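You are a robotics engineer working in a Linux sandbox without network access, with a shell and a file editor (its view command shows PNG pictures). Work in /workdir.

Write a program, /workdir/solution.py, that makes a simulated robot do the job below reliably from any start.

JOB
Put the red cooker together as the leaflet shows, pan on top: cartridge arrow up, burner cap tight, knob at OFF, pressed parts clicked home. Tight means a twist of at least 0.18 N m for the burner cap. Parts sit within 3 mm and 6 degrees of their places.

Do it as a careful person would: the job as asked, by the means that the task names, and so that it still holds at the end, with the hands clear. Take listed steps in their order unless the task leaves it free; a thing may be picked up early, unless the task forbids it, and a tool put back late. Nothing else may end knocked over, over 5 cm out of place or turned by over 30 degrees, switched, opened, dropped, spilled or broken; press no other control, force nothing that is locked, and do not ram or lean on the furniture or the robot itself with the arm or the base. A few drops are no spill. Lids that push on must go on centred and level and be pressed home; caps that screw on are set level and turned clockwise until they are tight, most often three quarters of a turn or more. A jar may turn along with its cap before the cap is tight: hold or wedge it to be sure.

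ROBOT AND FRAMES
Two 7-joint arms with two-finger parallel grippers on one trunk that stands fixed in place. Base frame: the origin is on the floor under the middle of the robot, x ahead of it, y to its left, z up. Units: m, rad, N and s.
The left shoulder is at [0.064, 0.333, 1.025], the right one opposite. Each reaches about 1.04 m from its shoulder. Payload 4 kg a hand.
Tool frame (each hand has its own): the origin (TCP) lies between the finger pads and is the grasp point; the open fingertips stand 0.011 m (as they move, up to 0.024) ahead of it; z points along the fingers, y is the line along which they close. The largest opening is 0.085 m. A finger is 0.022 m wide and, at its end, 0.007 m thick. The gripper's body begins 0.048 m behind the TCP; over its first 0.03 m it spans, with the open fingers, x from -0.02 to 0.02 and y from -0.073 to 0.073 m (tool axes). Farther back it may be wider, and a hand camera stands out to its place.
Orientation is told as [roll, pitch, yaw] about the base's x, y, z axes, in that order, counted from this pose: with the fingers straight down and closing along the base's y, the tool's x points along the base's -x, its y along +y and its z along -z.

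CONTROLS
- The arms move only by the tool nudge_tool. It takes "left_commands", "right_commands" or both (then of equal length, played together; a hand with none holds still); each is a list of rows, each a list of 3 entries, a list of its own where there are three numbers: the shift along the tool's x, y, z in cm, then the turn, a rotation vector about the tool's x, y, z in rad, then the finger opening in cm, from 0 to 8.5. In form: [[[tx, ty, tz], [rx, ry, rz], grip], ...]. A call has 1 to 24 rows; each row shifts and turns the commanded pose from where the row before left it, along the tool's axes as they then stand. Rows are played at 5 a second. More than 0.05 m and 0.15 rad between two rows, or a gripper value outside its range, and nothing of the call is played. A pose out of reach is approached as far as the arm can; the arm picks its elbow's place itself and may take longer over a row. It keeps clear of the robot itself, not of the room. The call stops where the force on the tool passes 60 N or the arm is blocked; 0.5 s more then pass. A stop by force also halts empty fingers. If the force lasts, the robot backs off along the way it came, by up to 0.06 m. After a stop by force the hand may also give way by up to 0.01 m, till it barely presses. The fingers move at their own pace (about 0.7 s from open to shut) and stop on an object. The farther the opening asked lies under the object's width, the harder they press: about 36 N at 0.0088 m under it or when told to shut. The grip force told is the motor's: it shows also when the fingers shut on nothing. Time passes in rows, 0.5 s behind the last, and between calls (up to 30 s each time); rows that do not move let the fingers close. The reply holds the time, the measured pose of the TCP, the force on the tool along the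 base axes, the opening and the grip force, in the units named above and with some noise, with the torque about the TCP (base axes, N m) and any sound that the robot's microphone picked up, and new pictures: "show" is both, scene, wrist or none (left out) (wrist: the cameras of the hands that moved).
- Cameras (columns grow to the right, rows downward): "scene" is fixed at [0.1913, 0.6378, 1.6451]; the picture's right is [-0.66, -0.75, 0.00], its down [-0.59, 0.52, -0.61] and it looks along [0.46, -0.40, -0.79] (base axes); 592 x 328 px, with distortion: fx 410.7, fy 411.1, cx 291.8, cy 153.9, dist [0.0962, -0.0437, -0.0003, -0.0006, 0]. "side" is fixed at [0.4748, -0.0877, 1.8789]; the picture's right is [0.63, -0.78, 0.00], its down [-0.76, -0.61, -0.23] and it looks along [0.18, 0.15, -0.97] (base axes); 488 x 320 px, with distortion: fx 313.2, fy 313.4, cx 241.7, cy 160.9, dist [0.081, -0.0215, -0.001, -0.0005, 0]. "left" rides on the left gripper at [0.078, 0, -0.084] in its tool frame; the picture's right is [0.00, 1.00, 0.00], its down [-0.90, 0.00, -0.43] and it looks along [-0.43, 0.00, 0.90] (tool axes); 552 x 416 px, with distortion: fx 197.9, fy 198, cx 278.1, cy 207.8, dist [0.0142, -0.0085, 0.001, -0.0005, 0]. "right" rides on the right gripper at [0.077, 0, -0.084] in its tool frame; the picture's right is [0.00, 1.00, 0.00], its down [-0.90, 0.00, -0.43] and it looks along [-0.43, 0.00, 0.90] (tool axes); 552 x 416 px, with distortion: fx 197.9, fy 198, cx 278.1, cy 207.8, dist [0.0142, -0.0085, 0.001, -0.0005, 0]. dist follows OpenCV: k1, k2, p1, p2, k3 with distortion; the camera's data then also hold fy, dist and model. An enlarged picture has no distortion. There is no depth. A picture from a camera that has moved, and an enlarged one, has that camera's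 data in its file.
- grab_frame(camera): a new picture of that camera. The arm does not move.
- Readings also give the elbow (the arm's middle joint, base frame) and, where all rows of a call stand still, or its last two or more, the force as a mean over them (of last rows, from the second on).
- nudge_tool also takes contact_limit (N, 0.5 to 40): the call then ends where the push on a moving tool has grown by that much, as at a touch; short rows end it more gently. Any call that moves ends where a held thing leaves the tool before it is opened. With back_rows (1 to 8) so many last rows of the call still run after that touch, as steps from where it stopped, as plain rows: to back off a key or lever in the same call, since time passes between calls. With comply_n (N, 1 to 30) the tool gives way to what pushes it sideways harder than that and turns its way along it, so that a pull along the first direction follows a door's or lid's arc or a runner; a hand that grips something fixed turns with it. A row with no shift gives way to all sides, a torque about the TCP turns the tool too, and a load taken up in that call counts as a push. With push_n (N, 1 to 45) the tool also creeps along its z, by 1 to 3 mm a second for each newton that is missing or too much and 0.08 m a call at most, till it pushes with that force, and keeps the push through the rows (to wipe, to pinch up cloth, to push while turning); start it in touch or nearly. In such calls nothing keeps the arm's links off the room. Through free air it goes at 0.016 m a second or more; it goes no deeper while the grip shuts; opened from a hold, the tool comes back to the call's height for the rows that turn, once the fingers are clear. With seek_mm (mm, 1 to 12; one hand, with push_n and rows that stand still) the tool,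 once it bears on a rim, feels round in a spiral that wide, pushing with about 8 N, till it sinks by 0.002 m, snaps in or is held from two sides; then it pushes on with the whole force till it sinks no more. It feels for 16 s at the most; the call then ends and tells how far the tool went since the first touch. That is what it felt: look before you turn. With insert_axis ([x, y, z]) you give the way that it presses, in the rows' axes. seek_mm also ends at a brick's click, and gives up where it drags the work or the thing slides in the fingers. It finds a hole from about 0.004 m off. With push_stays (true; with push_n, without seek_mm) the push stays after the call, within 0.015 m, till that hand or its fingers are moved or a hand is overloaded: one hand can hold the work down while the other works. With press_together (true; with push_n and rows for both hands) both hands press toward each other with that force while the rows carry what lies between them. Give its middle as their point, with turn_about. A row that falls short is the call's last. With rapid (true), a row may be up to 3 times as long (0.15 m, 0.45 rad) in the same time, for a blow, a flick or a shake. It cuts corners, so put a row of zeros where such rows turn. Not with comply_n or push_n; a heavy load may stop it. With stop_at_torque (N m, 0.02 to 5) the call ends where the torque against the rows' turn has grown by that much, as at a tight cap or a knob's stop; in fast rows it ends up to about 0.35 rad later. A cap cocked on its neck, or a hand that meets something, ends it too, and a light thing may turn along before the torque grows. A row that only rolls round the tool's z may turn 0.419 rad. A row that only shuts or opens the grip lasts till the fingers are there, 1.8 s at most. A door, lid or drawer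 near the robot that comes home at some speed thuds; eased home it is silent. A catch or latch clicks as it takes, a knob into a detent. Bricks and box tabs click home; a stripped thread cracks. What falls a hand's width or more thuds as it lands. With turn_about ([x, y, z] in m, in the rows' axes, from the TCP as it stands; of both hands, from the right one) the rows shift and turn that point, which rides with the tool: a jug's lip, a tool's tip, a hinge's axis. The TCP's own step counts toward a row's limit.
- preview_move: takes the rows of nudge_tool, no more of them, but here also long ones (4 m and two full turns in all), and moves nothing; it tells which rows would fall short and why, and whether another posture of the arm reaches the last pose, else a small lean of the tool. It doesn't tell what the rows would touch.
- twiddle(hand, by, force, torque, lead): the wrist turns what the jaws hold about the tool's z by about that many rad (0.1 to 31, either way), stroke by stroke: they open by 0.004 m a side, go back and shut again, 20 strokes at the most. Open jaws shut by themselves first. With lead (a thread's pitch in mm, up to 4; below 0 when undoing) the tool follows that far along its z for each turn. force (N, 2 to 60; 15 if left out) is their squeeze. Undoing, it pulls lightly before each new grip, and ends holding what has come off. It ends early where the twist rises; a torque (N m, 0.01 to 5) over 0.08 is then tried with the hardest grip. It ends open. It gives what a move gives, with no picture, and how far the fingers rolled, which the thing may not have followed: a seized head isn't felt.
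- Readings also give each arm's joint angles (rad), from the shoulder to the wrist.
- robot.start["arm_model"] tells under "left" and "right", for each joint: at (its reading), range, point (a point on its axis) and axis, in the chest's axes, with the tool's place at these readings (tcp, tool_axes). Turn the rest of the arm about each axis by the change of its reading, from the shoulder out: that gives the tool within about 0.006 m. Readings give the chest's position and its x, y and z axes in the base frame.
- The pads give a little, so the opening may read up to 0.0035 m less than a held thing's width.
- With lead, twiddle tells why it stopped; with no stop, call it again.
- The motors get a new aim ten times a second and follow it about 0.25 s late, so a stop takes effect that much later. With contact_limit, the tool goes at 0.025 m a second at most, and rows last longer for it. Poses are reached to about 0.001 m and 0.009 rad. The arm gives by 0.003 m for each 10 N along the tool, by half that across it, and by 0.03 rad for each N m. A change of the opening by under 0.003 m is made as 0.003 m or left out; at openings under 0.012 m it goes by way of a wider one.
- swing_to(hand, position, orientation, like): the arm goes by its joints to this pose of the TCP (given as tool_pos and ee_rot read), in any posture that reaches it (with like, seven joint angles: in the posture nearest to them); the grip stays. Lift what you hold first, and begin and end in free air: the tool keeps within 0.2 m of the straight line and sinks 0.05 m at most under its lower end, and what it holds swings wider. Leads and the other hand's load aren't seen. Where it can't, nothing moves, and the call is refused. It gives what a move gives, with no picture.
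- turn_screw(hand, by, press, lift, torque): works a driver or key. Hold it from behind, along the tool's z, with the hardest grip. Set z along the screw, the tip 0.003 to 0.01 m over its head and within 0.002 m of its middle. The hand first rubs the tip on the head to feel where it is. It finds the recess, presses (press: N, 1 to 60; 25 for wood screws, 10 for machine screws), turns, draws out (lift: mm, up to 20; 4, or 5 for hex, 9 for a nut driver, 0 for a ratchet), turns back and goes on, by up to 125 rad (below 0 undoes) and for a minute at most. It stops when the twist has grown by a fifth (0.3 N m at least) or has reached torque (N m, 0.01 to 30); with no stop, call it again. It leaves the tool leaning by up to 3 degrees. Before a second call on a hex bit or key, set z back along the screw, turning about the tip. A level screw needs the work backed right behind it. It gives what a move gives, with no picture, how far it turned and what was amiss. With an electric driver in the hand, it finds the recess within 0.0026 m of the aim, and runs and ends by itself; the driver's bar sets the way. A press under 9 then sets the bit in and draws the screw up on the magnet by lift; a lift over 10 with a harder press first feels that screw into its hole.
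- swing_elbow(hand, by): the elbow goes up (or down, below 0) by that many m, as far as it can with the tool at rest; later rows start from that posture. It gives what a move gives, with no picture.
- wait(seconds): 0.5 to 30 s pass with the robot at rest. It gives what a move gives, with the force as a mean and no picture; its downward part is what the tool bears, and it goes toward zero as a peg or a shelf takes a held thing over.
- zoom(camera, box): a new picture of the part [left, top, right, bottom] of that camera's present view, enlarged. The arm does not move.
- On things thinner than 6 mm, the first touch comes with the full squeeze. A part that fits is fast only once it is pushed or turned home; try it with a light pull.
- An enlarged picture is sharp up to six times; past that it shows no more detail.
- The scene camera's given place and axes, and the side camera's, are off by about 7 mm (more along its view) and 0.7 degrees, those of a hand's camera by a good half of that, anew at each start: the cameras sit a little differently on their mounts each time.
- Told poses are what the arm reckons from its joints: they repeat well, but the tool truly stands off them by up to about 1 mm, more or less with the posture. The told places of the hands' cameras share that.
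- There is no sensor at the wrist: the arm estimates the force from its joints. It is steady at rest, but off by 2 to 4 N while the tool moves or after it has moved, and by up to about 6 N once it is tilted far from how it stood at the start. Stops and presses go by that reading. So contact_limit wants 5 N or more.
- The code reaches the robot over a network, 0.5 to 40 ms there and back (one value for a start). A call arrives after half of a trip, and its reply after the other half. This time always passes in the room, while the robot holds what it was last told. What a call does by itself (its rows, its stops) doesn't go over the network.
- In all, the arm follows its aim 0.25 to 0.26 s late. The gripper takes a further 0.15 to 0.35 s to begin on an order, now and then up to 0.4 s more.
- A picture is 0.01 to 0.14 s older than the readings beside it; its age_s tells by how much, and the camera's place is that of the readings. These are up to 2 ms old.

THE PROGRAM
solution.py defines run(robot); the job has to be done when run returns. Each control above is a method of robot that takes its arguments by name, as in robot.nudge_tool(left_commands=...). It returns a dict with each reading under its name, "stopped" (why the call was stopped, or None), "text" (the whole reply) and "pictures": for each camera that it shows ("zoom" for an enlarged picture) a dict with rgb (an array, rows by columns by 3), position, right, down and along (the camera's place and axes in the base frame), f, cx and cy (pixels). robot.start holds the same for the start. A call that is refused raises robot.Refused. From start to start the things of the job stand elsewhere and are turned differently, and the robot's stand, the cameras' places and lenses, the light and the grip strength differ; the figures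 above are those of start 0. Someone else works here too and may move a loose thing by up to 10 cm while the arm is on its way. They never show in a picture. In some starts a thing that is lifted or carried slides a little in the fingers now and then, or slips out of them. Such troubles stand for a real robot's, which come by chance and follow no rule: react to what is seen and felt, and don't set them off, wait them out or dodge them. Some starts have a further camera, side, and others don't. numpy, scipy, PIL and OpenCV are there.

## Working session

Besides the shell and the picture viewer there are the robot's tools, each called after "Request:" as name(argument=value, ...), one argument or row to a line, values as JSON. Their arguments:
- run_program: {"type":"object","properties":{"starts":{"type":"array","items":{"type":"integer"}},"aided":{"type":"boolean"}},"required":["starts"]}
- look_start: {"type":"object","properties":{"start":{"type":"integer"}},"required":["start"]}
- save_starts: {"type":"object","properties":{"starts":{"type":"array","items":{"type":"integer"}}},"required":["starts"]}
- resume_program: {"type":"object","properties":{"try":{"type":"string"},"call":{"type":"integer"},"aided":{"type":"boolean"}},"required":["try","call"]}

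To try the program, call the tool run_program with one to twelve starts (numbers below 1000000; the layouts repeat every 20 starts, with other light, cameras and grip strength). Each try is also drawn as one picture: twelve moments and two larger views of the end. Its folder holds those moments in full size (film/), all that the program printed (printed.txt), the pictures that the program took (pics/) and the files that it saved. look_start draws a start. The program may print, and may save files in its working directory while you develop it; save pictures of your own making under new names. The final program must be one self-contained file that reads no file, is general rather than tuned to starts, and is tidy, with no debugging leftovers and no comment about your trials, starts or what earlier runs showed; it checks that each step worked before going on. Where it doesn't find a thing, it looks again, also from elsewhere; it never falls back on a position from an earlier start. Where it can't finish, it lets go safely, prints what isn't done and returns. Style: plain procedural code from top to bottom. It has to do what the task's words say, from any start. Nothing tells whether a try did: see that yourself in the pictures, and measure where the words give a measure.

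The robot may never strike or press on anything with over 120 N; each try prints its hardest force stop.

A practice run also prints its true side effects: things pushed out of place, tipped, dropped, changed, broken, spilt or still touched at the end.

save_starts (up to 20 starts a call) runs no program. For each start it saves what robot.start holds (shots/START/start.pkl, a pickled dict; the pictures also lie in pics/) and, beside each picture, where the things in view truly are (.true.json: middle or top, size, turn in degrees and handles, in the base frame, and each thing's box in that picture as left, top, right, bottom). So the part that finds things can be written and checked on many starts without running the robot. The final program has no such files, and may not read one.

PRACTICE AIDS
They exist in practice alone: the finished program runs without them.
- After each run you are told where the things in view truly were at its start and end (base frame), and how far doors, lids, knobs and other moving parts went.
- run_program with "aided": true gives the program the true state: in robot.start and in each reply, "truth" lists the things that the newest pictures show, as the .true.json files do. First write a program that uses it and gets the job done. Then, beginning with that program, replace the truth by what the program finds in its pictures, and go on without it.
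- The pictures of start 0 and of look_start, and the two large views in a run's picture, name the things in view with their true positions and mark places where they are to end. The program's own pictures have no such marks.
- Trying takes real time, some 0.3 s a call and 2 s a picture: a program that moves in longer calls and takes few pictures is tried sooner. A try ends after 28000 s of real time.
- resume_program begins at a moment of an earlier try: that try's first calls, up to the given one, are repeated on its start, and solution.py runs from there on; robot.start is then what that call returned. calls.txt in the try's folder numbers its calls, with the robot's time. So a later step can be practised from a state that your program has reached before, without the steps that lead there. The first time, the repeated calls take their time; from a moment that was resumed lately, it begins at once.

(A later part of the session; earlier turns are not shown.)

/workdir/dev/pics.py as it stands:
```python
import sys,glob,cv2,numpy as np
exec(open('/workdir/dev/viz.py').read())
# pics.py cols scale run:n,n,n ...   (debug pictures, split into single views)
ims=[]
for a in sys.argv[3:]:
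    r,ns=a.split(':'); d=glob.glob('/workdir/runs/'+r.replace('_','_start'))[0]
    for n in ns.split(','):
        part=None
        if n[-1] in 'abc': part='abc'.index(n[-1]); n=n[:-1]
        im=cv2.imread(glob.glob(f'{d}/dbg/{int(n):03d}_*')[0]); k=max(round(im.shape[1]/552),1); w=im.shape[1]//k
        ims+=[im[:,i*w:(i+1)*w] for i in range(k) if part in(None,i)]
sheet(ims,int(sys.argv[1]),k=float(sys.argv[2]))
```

View /workdir/v/a.jpg

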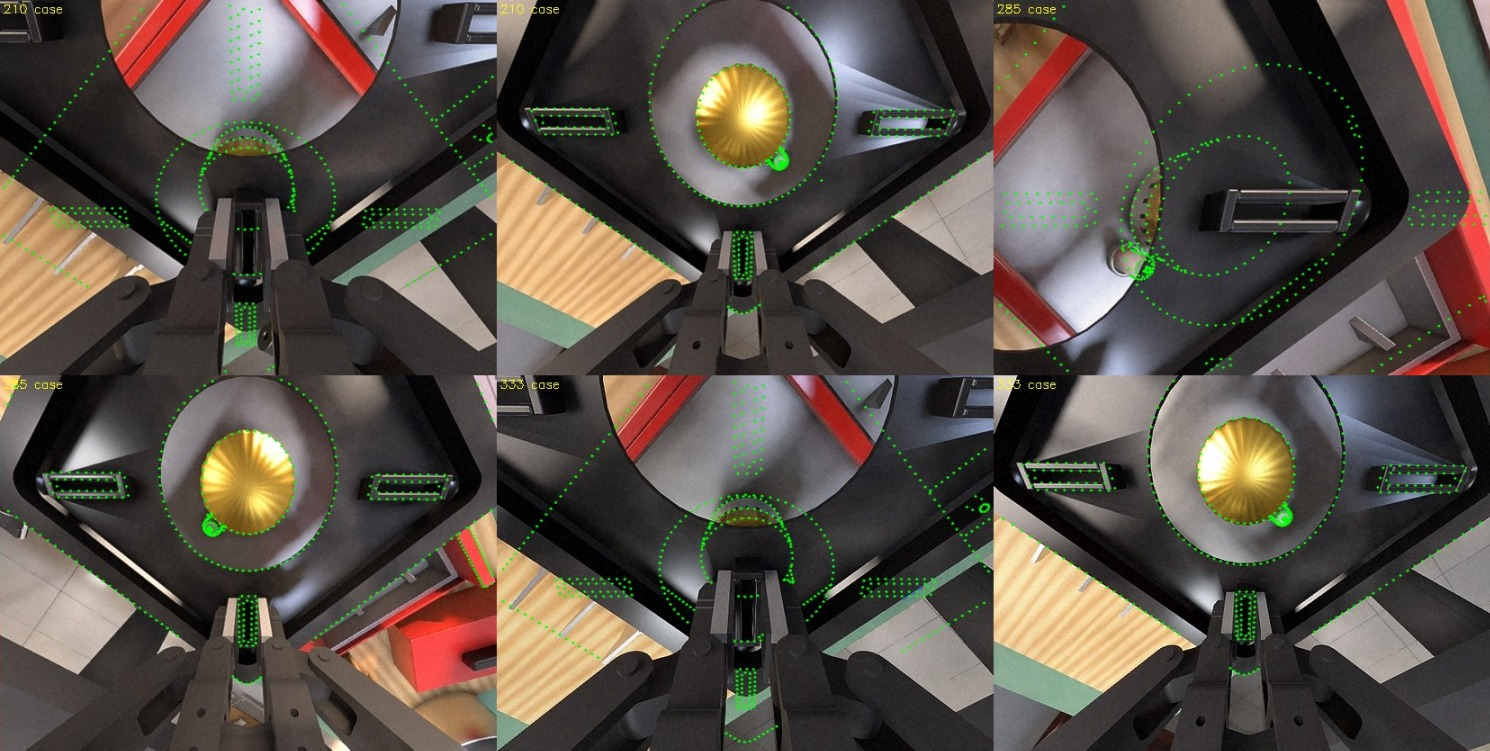

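```bash
cd /workdir && dev/lg 025_227 355 445 | cut -c1-170; echo; dev/lg 025_234 212 308 | grep -v "took\|cl14\|PLAN" | cut -c1-170; grep -h "mount" runs/025_*/log.txt
```

```text
 356 took plate True w 10.8 t=684
 357 {cl14} F [ 0.2 0.2 -3.1] w 10.8 | 
 358 hold plate True w 10.8 shift [-0. 0. 0.1] turn [-0.1 -0.3 0. ] 0.67 0.68 0.68 0.46 0.33 pic 51
 362 hold plate True w 10.8 shift [-0.3 0.2 0.1] turn [0. 0.1 0.1] 0.61 0.63 0.63 0.41 0.39 pic 52
 363 case True moved -0.9 0.3 -0.2 0.0 0.0 -0.1 to [688.9 41.1 752.6] 0.34 pic 53
 367 {cl6} F [-0.1 0.4 2. ] w 10.8 | row 16 : TOUCH
 367 NOTE touch plate 0.3
 367 NOTE fastened plate None 0.3
 376 best plate 689.1 96.6 803.4 0.2 -0.3 -179.5 |case 0.6 55.5 50.8 0.2 -0.3 179.9 0.71 2s pic 54
 376 case True moved -0.1 -0.2 -0.0 -0.0 0.0 -0.1 to [688.8 40.9 752.5] 0.65 pic 55
 376 home? plate True [1. 0.9 0.3]
 376 ===== plate True call 376 t=710 real 1010
 381 best prong 1 683.3 251.9 752.2 -0.1 -0.3 -89.6 |case -3.9 211.0 -0.3 -0.1 -0.3 -90.1 0.72 0.39 1s pic 56
 381 PLAN prong 1 ('left', 'seat', 'cost 0.5', 'tilt 10', 'w 4/20/20', 'lean 10') 0s
 389 took prong 1 True w 3.9 t=732
 390 {cl14} F [ 0.6 -1.1 -0.5] w 3.9 | 
 391 hold prong 1 True w 3.9 shift [-0. -0.1 -0.1] turn [ 0.1 0.3 -0.1] 0.58 0.56 0.54 0.42 0.45 pic 57
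 393 hold prong 1 True w 3.9 shift [-0.1 0. 0.1] turn [ 0.1 -0.1 -0. ] 0.64 0.64 0.50 0.42 0.64 pic 58
 395 case True moved -0.2 -0.0 0.1 0.0 -0.0 0.2 to [688.6 40.9 752.6] 0.55 pic 59
 399 {cl6} F [-2.5 -1.1 2. ] w 3.9 | row 9 : TOUCH
 399 NOTE touch prong 1 -0.7
 399 NOTE fastened prong 1 None -0.7
 408 best prong 1 737.7 49.5 805.8 0.3 -0.3 -44.2 |case 49.2 8.1 53.2 0.3 -0.3 -44.8 0.84 0.55 2s pic 60
 408 case True moved 0.3 -0.2 -0.1 -0.0 0.0 -0.0 to [688.9 40.7 752.4] 0.70 pic 61
 408 home? prong 1 True [ 0.5 -0.4 0.8]
 408 ===== prong 1 True call 408 t=754 real 1059
 413 best prong 2 728.8 252.1 752.4 0.3 -0.3 -89.7 |case 42.0 210.9 0.0 0.3 -0.3 -90.3 0.80 0.55 1s pic 62
 413 PLAN prong 2 ('left', 'seat', 'cost 0.0', 'tilt 0', 'w 4/20/20', 'lean 0') 0s
 421 took prong 2 True w 3.9 t=776
 422 {cl14} F [ 0.4 -1. -0.8] w 3.9 | 
 423 hold prong 2 True w 3.9 shift [-0.5 0. -0.3] turn [-0.4 -0.3 -0.1] 0.44 0.48 0.40 0.38 0.45 pic 63
 425 hold prong 2 True w 3.9 shift [-0.1 -0. -0.2] turn [-0.1 -0.2 0.1] 0.43 0.43 0.52 0.53 0.51 pic 64
 427 case True moved 0.0 0.3 0.9 0.0 -0.0 -0.1 to [688.9 41. 753.3] 0.52 pic 65
 431 {cl6} F [ 0.4 -1.5 2.6] w 3.9 | row 6 : TOUCH
 431 NOTE touch prong 2 3.8
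 432 {'push_n': 10, 'seek_mm': 4} F [ 1.1 -0.4 9.4] w 3.9 | the left tool went since the first touch: [-0.0023, -0.0021, -0.0012]
 433 {cl6} F [ 0.1 -2. 0.7] w 3.9 | row 4 : TOUCH
 433 NOTE sought prong 2 2.4 [-2.3 -1.8]
 433 NOTE fastened prong 2 None 2.4
 442 best prong 2 639.7 46.1 805.8 0.3 -0.1 -134.5 |case -49.2 5.5 52.5 0.3 -0.1 -135.0 0.78 0.58 1s pic 66
 442 case True moved 0.0 -0.3 -0.3 -0.0 0.0 0.1 to [689. 40.7 753. ] 0.50 pic 67
 442 home? prong 2 False [ 3.6 -1.4 0.4]
 442 PLAN prong 2 ('left', 'seat', 'cost 0.0', 'tilt 0', 'w 4/20/20', 'lean 0') 0s

 214 best plate 727.8 485.5 751.9 -0.2 0.1 13.1 |case 44.2 411.3 0.3 -0.2 0.1 13.0 0.74 1s pic 24
 222 hold plate True w 10.8 shift [0.3 0.1 0. ] turn [-0.1 0.1 0.1] 0.73 0.73 0.73 0.51 0.28 pic 25
 226 hold plate True w 10.8 shift [-0.2 0.3 0.1] turn [ 0.1 -0.1 0.2] 0.68 0.68 0.68 0.46 0.25 pic 26
 227 case True moved 0.2 -0.3 0.2 0.0 -0.0 -0.1 to [684.3 73.8 751.8] 0.36 pic 27
 231 {cl6} F [0. 0.6 0.6] w 10.8 | row 17 : TOUCH
 231 NOTE touch plate -0.1
 231 NOTE fastened plate None -0.1
 240 best plate 684.1 128.9 801.8 0.0 0.5 0.2 |case -0.2 55.1 50.0 0.0 0.5 0.3 0.70 1s pic 28
 240 case True moved -0.0 0.4 -0.1 -0.0 0.0 0.1 to [684.3 74.2 751.7] 0.65 pic 29
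 240 home? plate True [0.3 0.2 0.5]
 240 ===== plate True call 240 t=497 real 765
 245 best prong 1 679.1 284.0 751.8 -0.3 -0.5 -89.8 |case -5.0 209.8 0.2 -0.3 -0.5 -89.9 0.72 0.38 1s pic 30
 255 hold prong 1 True w 4.0 shift [ 0.5 -0.4 -0.1] turn [-0.5 1.3 -0.6] 0.48 0.52 0.36 0.33 0.36 pic 31
 257 hold prong 1 True w 4.0 shift [-0.1 0.1 0. ] turn [ 0.4 -0.1 1. ] 0.55 0.54 0.39 0.37 0.45 pic 32
 259 case True moved -0.3 -0.3 0.5 0.0 -0.0 0.1 to [684. 74. 752.2] 0.57 pic 33
 263 {cl6} F [ 1.2 -0.7 0.1] w 4.0 | row 8 : TOUCH
 263 NOTE touch prong 1 2.6
 264 {'push_n': 10, 'seek_mm': 4} F [0.5 0.9 9.4] w 4.0 | the left tool went since the first touch: [-0.0017, -0.0012, -0.0002]
 265 {cl6} F [2. 0.4 0.5] w 4.0 | row 4 : TOUCH
 265 NOTE sought prong 1 2.5 [-1.4 -1.3]
 265 NOTE fastened prong 1 None 2.5
 274 best prong 1 729.6 79.6 804.3 -0.2 -0.0 -44.9 |case 45.7 5.6 52.1 -0.2 -0.0 -45.1 0.76 0.44 1s pic 34
 274 case True moved -0.3 -0.8 -0.5 0.0 -0.0 -0.0 to [683.7 73.2 751.7] 0.59 pic 35
 274 home? prong 1 True [ 1.9 -0.2 0.5]
 274 ===== prong 1 True call 274 t=559 real 869
 279 best prong 2 724.0 284.6 752.0 -0.4 -0.7 -89.9 |case 40.7 211.3 0.3 -0.4 -0.7 -90.1 0.87 0.78 1s pic 36
 289 hold prong 2 True w 4.0 shift [ 0.1 -0.1 -0. ] turn [0.4 0.7 0.1] 0.44 0.46 0.39 0.36 0.38 pic 37
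 291 hold prong 2 True w 4.0 shift [ 0.2 0. -0.2] turn [-0.2 -0.1 0.1] 0.45 0.45 0.27 0.24 0.32 pic 38
 293 case True moved -0.1 0.0 0.5 -0.0 0.0 -0.9 to [683.5 73.3 752.2] 0.50 pic 39
 297 {cl6} F [0. 0.4 0. ] w 4.0 | row 4 : TOUCH
 297 NOTE touch prong 2 11.1
 298 {'push_n': 10, 'seek_mm': 4} F [ 1.9 -0.8 -0.6] w 4.0 | the left tool went since the first touch: [-0.0028, -0.0003, -0.0119] row 4 : it sank and bears again, or is 
 299 {cl6} F [ 1.8 0. -0.4] w 4.0 | row 4 : TOUCH
 299 NOTE sought prong 2 -1.0 [-1.5 -0.8]
 299 NOTE fastened prong 2 None -1.0
 308 best prong 2 634.8 80.6 804.7 -0.0 -0.2 -135.1 |case -48.9 6.7 52.5 -0.0 -0.2 -134.3 0.81 0.50 1s pic 40
 308 case True moved 0.4 0.9 -0.3 0.0 -0.0 0.8 to [684. 74.1 751.9] 0.59 pic 41
 308 home? prong 2 True [ 2.1 -0.8 0.4]
 308 ===== prong 2 True call 308 t=610 real 932
  39 mount left 2.6 2.0 -3.7 -0.2 0.6 -0.3 case 689.7 112.5 751.6 0.0 -0.0 -0.9
  46 mount right -2.4 -0.9 4.7 0.2 0.2 0.1 case 690.0 113.5 752.3 -0.0 0.0 -0.8
  39 mount left -1.1 -1.9 1.6 0.2 -0.3 -0.3 case 695.4 84.5 751.4 0.0 0.0 -0.5
  47 mount right -0.1 2.7 -1.8 -0.1 -0.0 0.2 case 695.3 84.2 751.9 -0.0 -0.0 -0.4
  39 mount left 3.2 1.6 4.3 0.1 -0.2 0.2 case 685.2 74.8 752.0 -0.0 -0.0 -0.1
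  47 mount right -0.9 0.7 -0.6 0.1 0.3 -0.2 case 685.4 75.4 752.1 -0.0 -0.0 0.0
  39 mount left 1.2 -0.4 6.2 -0.5 -0.1 -0.4 case 691.4 79.6 752.4 -0.0 -0.0 -0.5
  47 mount right 1.1 -0.7 -1.9 0.0 0.1 0.5 case 690.5 80.6 751.9 -0.0 0.0 -0.4
  39 mount left -2.6 1.4 2.0 -0.1 0.0 -0.5 case 689.6 41.0 752.8 -0.0 -0.0 0.2
  47 mount right 6.8 3.3 -7.0 -0.4 0.1 0.3 case 688.8 41.9 752.2 -0.0 -0.0 0.4
  39 mount left 4.5 -0.9 -7.0 -0.1 -0.2 -0.2 case 676.5 123.9 751.6 -0.0 -0.0 0.6
  46 mount right 2.1 4.7 -1.6 0.3 -0.2 -0.2 case 677.2 125.0 752.0 -0.0 0.0 0.7
  39 mount left 5.9 -0.8 5.1 -0.0 -0.2 0.7 case 695.0 84.4 751.9 -0.0 -0.0 -0.4
  47 mount right 4.9 1.9 -4.8 0.3 -0.3 0.2 case 695.0 85.0 752.1 -0.0 -0.0 -0.3
  39 mount left -1.3 -7.1 1.1 0.3 -0.5 0.2 case 684.3 73.9 751.7 0.0 0.0 -0.0
  47 mount right -3.1 -0.0 0.8 0.0 -0.0 -0.5 case 685.6 75.3 752.5 0.0 -0.0 0.0
```

```bash
cd /workdir && grep -h "hold plate" runs/025_*/log.txt | cut -c1-100 | awk '{print}' | grep -v "shift \[ *-\?0\.[0-9]* *-\?0\.[0-9]* *-\?0\.[0-9]* *\]" | head -20; for s in 220 222 223 226 227 232 234; do echo $s $(grep -h "home? plate\|touch plate" runs/025_start$s/log.txt | tr -s ' '); grep -h "best plate" runs/025_start$s/log.txt | tail -1 | cut -c1-110; done
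```

```text
 216   hold plate True w 10.8 shift [-0.  -0.   2.4] turn [-0.  -1.6  0.1] 0.66 0.68 0.68 0.49 0.68 
 233   hold plate True w 10.8 shift [0.1 0.1 6.4] turn [-0.1 -4.6 -0. ] 0.43 0.68 0.68 0.52 0.36 pic
 284   hold plate True w 10.8 shift [ 0.2 -0.   6. ] turn [ 0.1 -4.7  0.2] 0.49 0.66 0.66 0.52 0.32 
 294   hold plate True w 10.8 shift [-0.7 -0.3  4.9] turn [-0.  -3.4 -0.1] 0.49 0.65 0.72 0.72 0.31 
 333   hold plate True w 10.8 shift [-0.  -0.3  6.5] turn [-0.2 -5.  -0.1] 0.48 0.66 0.66 0.30 0.28 
220 194 NOTE touch plate 0.0 203 home? plate True [0.4 0.3 1. ]
 203 best plate 691.1 168.1 802.1 0.1 -0.5 180.0 |case 0.4 55.4 50.3 0.1 -0.5 -179.3 0.68 1s pic 23
222 251 NOTE touch plate -0.9 260 home? plate True [ 0.7 -0.1 0.5]
 260 best plate 696.4 139.7 801.6 -0.0 -0.5 179.6 |case 0.3 55.0 49.6 -0.0 -0.5 -179.9 0.67 1s pic 33
223 238 NOTE touch plate -0.1 247 home? plate True [1.6 0.2 0.7]
 247 best plate 685.8 129.0 802.1 0.6 -0.2 89.9 |case 1.1 54.3 50.2 0.6 -0.2 89.9 0.69 1s pic 28
226 417 NOTE touch plate 0.1 426 home? plate True [ 0.9 -0.4 0.5]
 426 best plate 690.9 135.1 802.0 0.2 -0.4 -90.2 |case -0.3 55.1 49.5 0.2 -0.4 -89.9 0.79 1s pic 48
227 367 NOTE touch plate 0.3 376 home? plate True [1. 0.9 0.3]
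 376 best plate 689.1 96.6 803.4 0.2 -0.3 -179.5 |case 0.6 55.5 50.8 0.2 -0.3 179.9 0.71 2s pic 54
232 213 NOTE touch plate -0.4 222 home? plate True [ 1. -0.3 0.6]
 222 best plate 696.1 139.7 801.4 -0.3 0.5 179.7 |case 0.8 54.8 49.0 -0.3 0.5 -180.0 0.74 1s pic 26
234 231 NOTE touch plate -0.1 240 home? plate True [0.3 0.2 0.5]
 240 best plate 684.1 128.9 801.8 0.0 0.5 0.2 |case -0.2 55.1 50.0 0.0 0.5 0.3 0.70 1s pic 28
```

```bash
cd /workdir && dev/lg 025_220 305 322 | cut -c1-150; dev/lg 025_220 405 421 | cut -c1-150;  dev/lg 025_222 108 126 | cut -c1-170; python3 dev/pics.py 4 0.68 025_220:45,62 025_222:14,13a 025_234:32,38 025_227:64,38
```

```text
 312 took prong 4 True w 65.5 t=611
 313 {cl14} F [ 1.1 -1.3 -1.7] w 65.5 | 
 314 hold prong 4 True w 65.5 shift [-0.2 -0.2 0.1] turn [ 0.5 -0.2 0.5] 0.59 0.60 0.60 0.48 0.48 pic 44
 317 hold prong 4 True w 65.1 shift [ 0.1 0.2 -7.1] turn [1.4 4.4 0.5] 0.41 0.42 0.70 0.73 0.73 pic 45
 319 case True moved 0.0 0.1 0.5 0.0 0.0 -0.0 to [689.8 112.3 752.2] 0.47 pic 46
 407 best lever 484.1 243.0 748.9 -91.6 -82.5 -131.8 |case -207.7 126.9 -2.8 -91.7 -82.5 -131.1 0.56 0.42 0s pic 61
 407 PLAN lever ('right', 'rest 568.4 310.2 752.3 0.0 0.0 180.0', 'cost 13.6', 'tilt 55', 'w 18/35/34', 'lean 38') 5s
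 417 took lever True w 17.5 t=789
 418 {cl14} F [ 0.2 -1.3 -0.3] w 17.5 | 
 419 hold lever True w 17.5 shift [2.7 0.2 3.5] turn [ 0. -0.2 -0.2] 0.05 0.05 0.64 0.68 0.66 pic 62
 421 hold lever True w 17.5 shift [-0.1 -0.1 0.3] turn [-0. -0.1 0.3] 0.43 0.50 0.51 0.49 0.50 pic 63
 109 best drum 695.2 139.3 797.2 0.0 -0.1 144.5 |case -0.5 55.1 45.3 0.0 -0.1 144.9 0.84 0s pic 11
 109 case True moved -0.0 0.1 -0.2 -0.0 0.0 -0.0 to [695.3 84.4 751.7] 0.71 pic 12
 109 home? drum True [0.5 0. 0.1]
 109 ===== drum True call 109 t=204 real 349
 114 best cap 533.4 452.4 752.0 -1.8 -24.6 4.4 |case -164.7 366.7 0.3 -1.8 -24.6 4.9 0.70 0s pic 13
 114 PLAN cap ('left', 'rest 588.6 445.1 751.9 0.0 0.0 90.0', 'cost 7.5', 'tilt 45', 'w 56/72/72', 'lean 20') 1s
 120 took cap True w 55.5 t=224
 121 {cl14} F [ 2.1 1. -1.7] w 55.5 | 
 122 hold cap True w 55.5 shift [-3.7 0.6 12.1] turn [-0.2 5.4 0.4] 0.41 0.37 0.64 0.60 0.60 pic 14
 124 hold cap True w 55.5 shift [-0.1 0. 0.5] turn [-0.1 0.2 0.3] 0.59 0.59 0.53 0.58 0.59 pic 15
```

View /workdir/v/a.jpg

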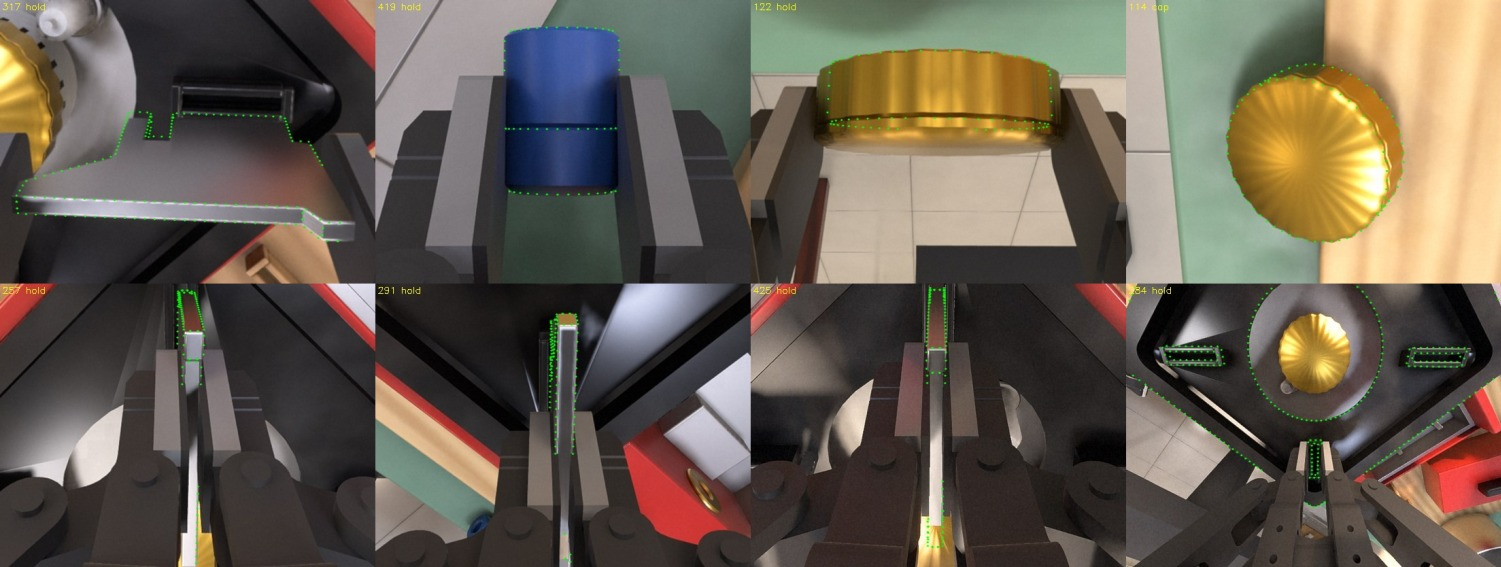

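```bash
cd /workdir; wc -l src/*.py; cat src/a_geom.py src/b_arm.py src/c_cam.py
```

```text
   78 src/a_geom.py
  138 src/b_arm.py
   67 src/c_cam.py
  129 src/d_shape.py
  102 src/e_parts.py
  259 src/f_fit.py
   55 src/g_cal.py
  155 src/h_find.py
   94 src/i_travel.py
  233 src/j_plan.py
  139 src/k_locate.py
  248 src/l_handle.py
   71 src/y_run.py
 1768 total
"""Put the small gas cooker together as its leaflet shows."""
import functools
import itertools

import cv2
import numpy as np
from scipy.spatial import ConvexHull, cKDTree
from scipy.spatial.transform import Rotation

MM = 0.001
DEG = np.pi / 180
EX, EY, EZ = np.eye(3)
STILL = np.eye(4)
HANDS = ("left", "right")
FINGERS_DOWN = np.diag([-1.0, 1.0, -1.0])


# ---------------------------------------------------------------- poses

def unit(v):
    v = np.asarray(v, float)
    return v / (np.linalg.norm(v, axis=-1, keepdims=True) + 1e-12)


def wrap(angle):
    return (angle + np.pi) % (2 * np.pi) - np.pi


def turn(vector):
    return Rotation.from_rotvec(np.asarray(vector, float)).as_matrix()


def turn_vector(matrix):
    return Rotation.from_matrix(matrix[:3, :3]).as_rotvec()


def frame(position=(0, 0, 0), axes=None):
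    pose = np.eye(4)
    pose[:3, 3] = position
    if axes is not None:
        pose[:3, :3] = axes
    return pose


def spin(angle):
    return frame(axes=turn(EZ * angle))


def inverse(pose):
    return frame(-pose[:3, :3].T @ pose[:3, 3], pose[:3, :3].T)


def carry(pose, points):
    return np.asarray(points) @ pose[:3, :3].T + pose[:3, 3]


def shifted(pose, shift):
    return frame(pose[:3, 3] + shift, pose[:3, :3])


def swing(a, b):
    """The shortest rotation that takes direction a to direction b."""
    axis = np.cross(a, b)
    if np.linalg.norm(axis) < 1e-9:
        return np.eye(3) if np.dot(a, b) > 0 else turn(np.pi * unit(np.cross(a, [0.6, 0.8, 0.1])))
    return turn(unit(axis) * np.arctan2(np.linalg.norm(axis), np.dot(a, b)))


def angle_between(a, b):
    return np.arctan2(np.linalg.norm(np.cross(a, b)), np.dot(a, b))


def heading(angle):
    return np.array([np.cos(angle), np.sin(angle), 0.0])


def bearing(v):
    return np.arctan2(v[1], v[0])


# ---------------------------------------------------------------- arms

S = {}
UPPER_ARM, FOREARM, WRIST_TO_TCP = 0.4208, 0.3143, 0.3095


def call(name, **arguments):
    reply = getattr(S["robot"], name)(**arguments)
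    S["read"].update({key: value for key, value in reply.items() if key != "pictures"})
    S["clicks"] += "click" in reply["text"] or "snap" in reply["text"]
    return reply


def tool_pose(hand):
    read = S["read"]
    axes = Rotation.from_euler("xyz", read[hand + "_ee_rot"]).as_matrix() @ FINGERS_DOWN
    return frame(read[hand + "_tool_pos"], axes)


def opening(hand):
    return S["read"][hand + "_width"]


def force(hand):
    return np.array(S["read"][hand + "_contact_force"])


def shoulder(hand):
    return np.array(S["robot"].start["arm_model"][hand]["point"][1]) + S["read"]["chest position"]


def reach_margin(hand, poses):
    """Above zero where the arm, elbow up, can hold a tool pose; 1 is ample."""
    along = poses[..., :3, 2]
    line = poses[..., :3, 3] - WRIST_TO_TCP * along - shoulder(hand)
    stretch, way = np.linalg.norm(line, axis=-1), unit(line)
    cosine = (UPPER_ARM ** 2 + stretch ** 2 - FOREARM ** 2) / (2 * UPPER_ARM * stretch)
    lift = np.arccos(np.clip(cosine, -1, 1))[..., None]
    elbow = UPPER_ARM * (np.cos(lift) * way + np.sin(lift) * unit(EZ - way[..., 2:] * way))
    x, y, z = np.moveaxis(np.einsum("...i,...ij->...j", unit(line - elbow), poses[..., :3, :3]), -1, 0)
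    bend, roll = np.arctan2(np.hypot(x, y), z), np.arctan2(y, x)
    return np.min([(0.734 - stretch) / 0.04, (stretch - 0.3) / 0.05, (1.98 - bend) / 0.25,
                   (bend - 0.4) / 0.3, (2.75 - abs(roll)) / 0.5], axis=0).clip(max=1)


def joints_for(hand, pose):
    """Joint angles for a tool pose, with the elbow up."""
    model = S["robot"].start["arm_model"][hand]
    target = shifted(pose, -np.array(S["read"]["chest position"]))
    axes = np.array(model["axis"])
    angles = np.array([0, 0.5, 0, 1.3, 0, 1.3, 0.0])
    angles[0] = axes[0][2] * bearing(pose[:3, 3] - shoulder(hand))
    for _ in range(60):
        chain, lines = np.eye(4), []
        for point, axis, change in zip(model["point"], axes, angles - model["at"]):
            lines.append((carry(chain, point), chain[:3, :3] @ axis))
            chain = chain @ frame(point, turn(axis * change)) @ frame(-np.array(point))
        tool = chain @ frame(model["tcp"], np.array(model["tool_axes"]).T)
        error = np.r_[target[:3, 3] - tool[:3, 3], 0.3 * turn_vector(target @ inverse(tool))]
        slope = np.array([np.r_[np.cross(a, tool[:3, 3] - p), 0.3 * a] for p, a in lines]).T
        slope[:, 2] = 0
        step = slope.T @ np.linalg.solve(slope @ slope.T + 1e-3 * np.eye(6), error)
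        angles += np.clip(step, -0.3, 0.3)
    return wrap(angles)


def swing_arm(hand, pose):
    orientation = Rotation.from_matrix(pose[:3, :3] @ FINGERS_DOWN).as_euler("xyz")
    call("swing_to", hand=hand, position=pose[:3, 3].tolist(), orientation=orientation.tolist(),
         like=joints_for(hand, pose).tolist())


def lean_and_twist(hand, pose):
    """The tool's lean from straight down, and its twist counted round the wrist's free range."""
    lean = swing(-EZ, pose[:3, 2])
    middle = bearing(pose[:3, 3] - WRIST_TO_TCP * pose[:3, 2] - shoulder(hand))
    return turn_vector(lean), middle + wrap(bearing(lean.T @ pose[:3, 0]) - middle)


def tool_axes(lean, twist):
    """Axes of a tool whose camera side points to `twist` before it is leant."""
    return turn(lean) @ turn(EZ * (twist + np.pi)) @ FINGERS_DOWN


def path_between(hand, a, b, step=0.04, twist_step=0.13):
    (lean_a, twist_a), (lean_b, twist_b) = lean_and_twist(hand, a), lean_and_twist(hand, b)
    count = int(np.ceil(max(np.linalg.norm(b[:3, 3] - a[:3, 3]) / step, 1e-6,
                            (np.linalg.norm(lean_b - lean_a) + abs(twist_b - twist_a)) / twist_step)))
    return [frame(a[:3, 3] + t * (b[:3, 3] - a[:3, 3]),
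                  tool_axes(lean_a + t * (lean_b - lean_a), twist_a + t * (twist_b - twist_a)))
            for t in np.arange(1, count + 1) / count]


def within_reach(hand, pose):
    """The pose, leant about the TCP as far as it takes for the arm to stretch to it."""
    for _ in range(40):
        line = pose[:3, 3] - WRIST_TO_TCP * pose[:3, 2] - shoulder(hand)
        if np.linalg.norm(line) < 0.731:
            break
        pose = frame(pose[:3, 3], turn(unit(np.cross(pose[:3, 2], line)) * DEG) @ pose[:3, :3])
    return pose


def play(hand, steps, **options):
    """Play steps, each a pose in the axes of the one before. True if the arm went through all of them."""
    rows = [[(100 * step[:3, 3]).tolist(), turn_vector(step).tolist(), 100 * S["grip"][hand]] for step in steps]
    for first in range(0, len(rows), 24):
        reply = call("nudge_tool", **{hand + "_commands": rows[first:first + 24]}, **options)
        if reply["stopped"] or "out of reach" in reply["text"]:
            return False
    return True


def follow(hand, poses, rest=1, **options):
    poses = [tool_pose(hand), *poses]
    return play(hand, [inverse(a) @ b for a, b in zip(poses, poses[1:])] + [STILL] * rest, **options)


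def move(hand, goal, step=0.04, **options):
    return follow(hand, path_between(hand, tool_pose(hand), goal, step), **options)


def settle(hand, goal, step=0.01):
    """Move to a pose close by, and take up what the arm falls short of it."""
    for _ in range(3):
        if not move(hand, goal, step):
            return False
        miss = inverse(goal) @ tool_pose(hand)
        if np.linalg.norm(miss[:3, 3]) < 0.4 * MM and np.linalg.norm(turn_vector(miss)) < 0.5 * DEG:
            break
    return True


def set_grip(hand, width):
    S["grip"][hand] = float(np.clip(width, 0, 0.085))
    play(hand, [STILL])


# ---------------------------------------------------------------- hand cameras

def told_camera(picture):
    axes = np.array([picture["right"], picture["down"], picture["along"]]).T
    return frame(picture["position"], Rotation.from_matrix(axes).as_matrix())


def begin(robot):
    S.clear()
    S.update(robot=robot, read=dict(robot.start), grip={}, told_mount={}, mount={}, lens={}, cast={},
             where={}, seated={}, cooker=MODELS["case"], fast={}, held={}, hand="right", clicks=0)
    for hand in HANDS:
        picture = robot.start["pictures"][hand]
        S["grip"][hand], S["cast"][hand] = 0.085, (0, 0)
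        S["told_mount"][hand] = inverse(tool_pose(hand)) @ told_camera(picture)
        S["mount"][hand] = S["told_mount"][hand].copy()
        S["lens"][hand] = {key: picture[key] for key in ("f", "cx", "cy")}
        S["lens"][hand]["size"] = np.array(picture["rgb"].shape[1::-1])


def camera_pose(view):
    return view["tool"] @ S["mount"][view["hand"]]


def project(view, points):
    local = carry(inverse(camera_pose(view)), points)
    return view["f"] * local[..., :2] / np.maximum(local[..., 2:], 1e-3) + view["centre"]


def rays(view, pixels):
    flat = (np.asarray(pixels, float) - view["centre"]) / view["f"]
    return unit(np.concatenate([flat, np.ones_like(flat[..., :1])], -1)) @ camera_pose(view)[:3, :3].T


def on_level(view, pixels, height):
    eye, way = camera_pose(view)[:3, 3], rays(view, pixels)
    return eye + way * (height - eye[2]) / np.minimum(way[..., 2:], -1e-3)


def look(hand, points):
    """An enlarged picture that just holds the points."""
    lens = S["lens"][hand]
    local = carry(inverse(tool_pose(hand) @ S["mount"][hand]), np.reshape(points, (-1, 3)))
    pixels = lens["f"] * local[:, :2] / np.maximum(local[:, 2:], 0.01) + [lens["cx"], lens["cy"]]
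    low, high = np.clip(pixels.min(0), 0, lens["size"]), np.clip(pixels.max(0), 0, lens["size"])
    half = lens["size"] / 2 * np.clip(((high - low) / lens["size"]).max(), 1 / 6, 0.9)
    middle = np.clip((low + high) / 2, half, lens["size"] - half)
    box = [int(round(value)) for value in (*(middle - half), *(middle + half))]
    picture = S["robot"].zoom(camera=hand, box=box)["pictures"]["zoom"]
    return {"hand": hand, "rgb": picture["rgb"], "f": picture["f"],
            "centre": np.array([picture["cx"], picture["cy"]]), "opening": opening(hand),
            "tool": tool_pose(hand)}


def ball(centre, radius):
    return np.asarray(centre) + radius * np.vstack([np.eye(3), -np.eye(3)])


def looking_pose(hand, target, distance, slant, azimuth, twist):
    """Tool pose whose camera sees the target from `azimuth`, `slant` off the vertical."""
    mount = S["mount"][hand]
    sight = -(np.cos(slant) * EZ + np.sin(slant) * heading(azimuth))
    axes = tool_axes(np.zeros(3), twist)
    axes = swing(axes @ mount[:3, 2], sight) @ axes
    return frame(np.asarray(target) - distance * sight - axes @ mount[:3, 3], axes)
```

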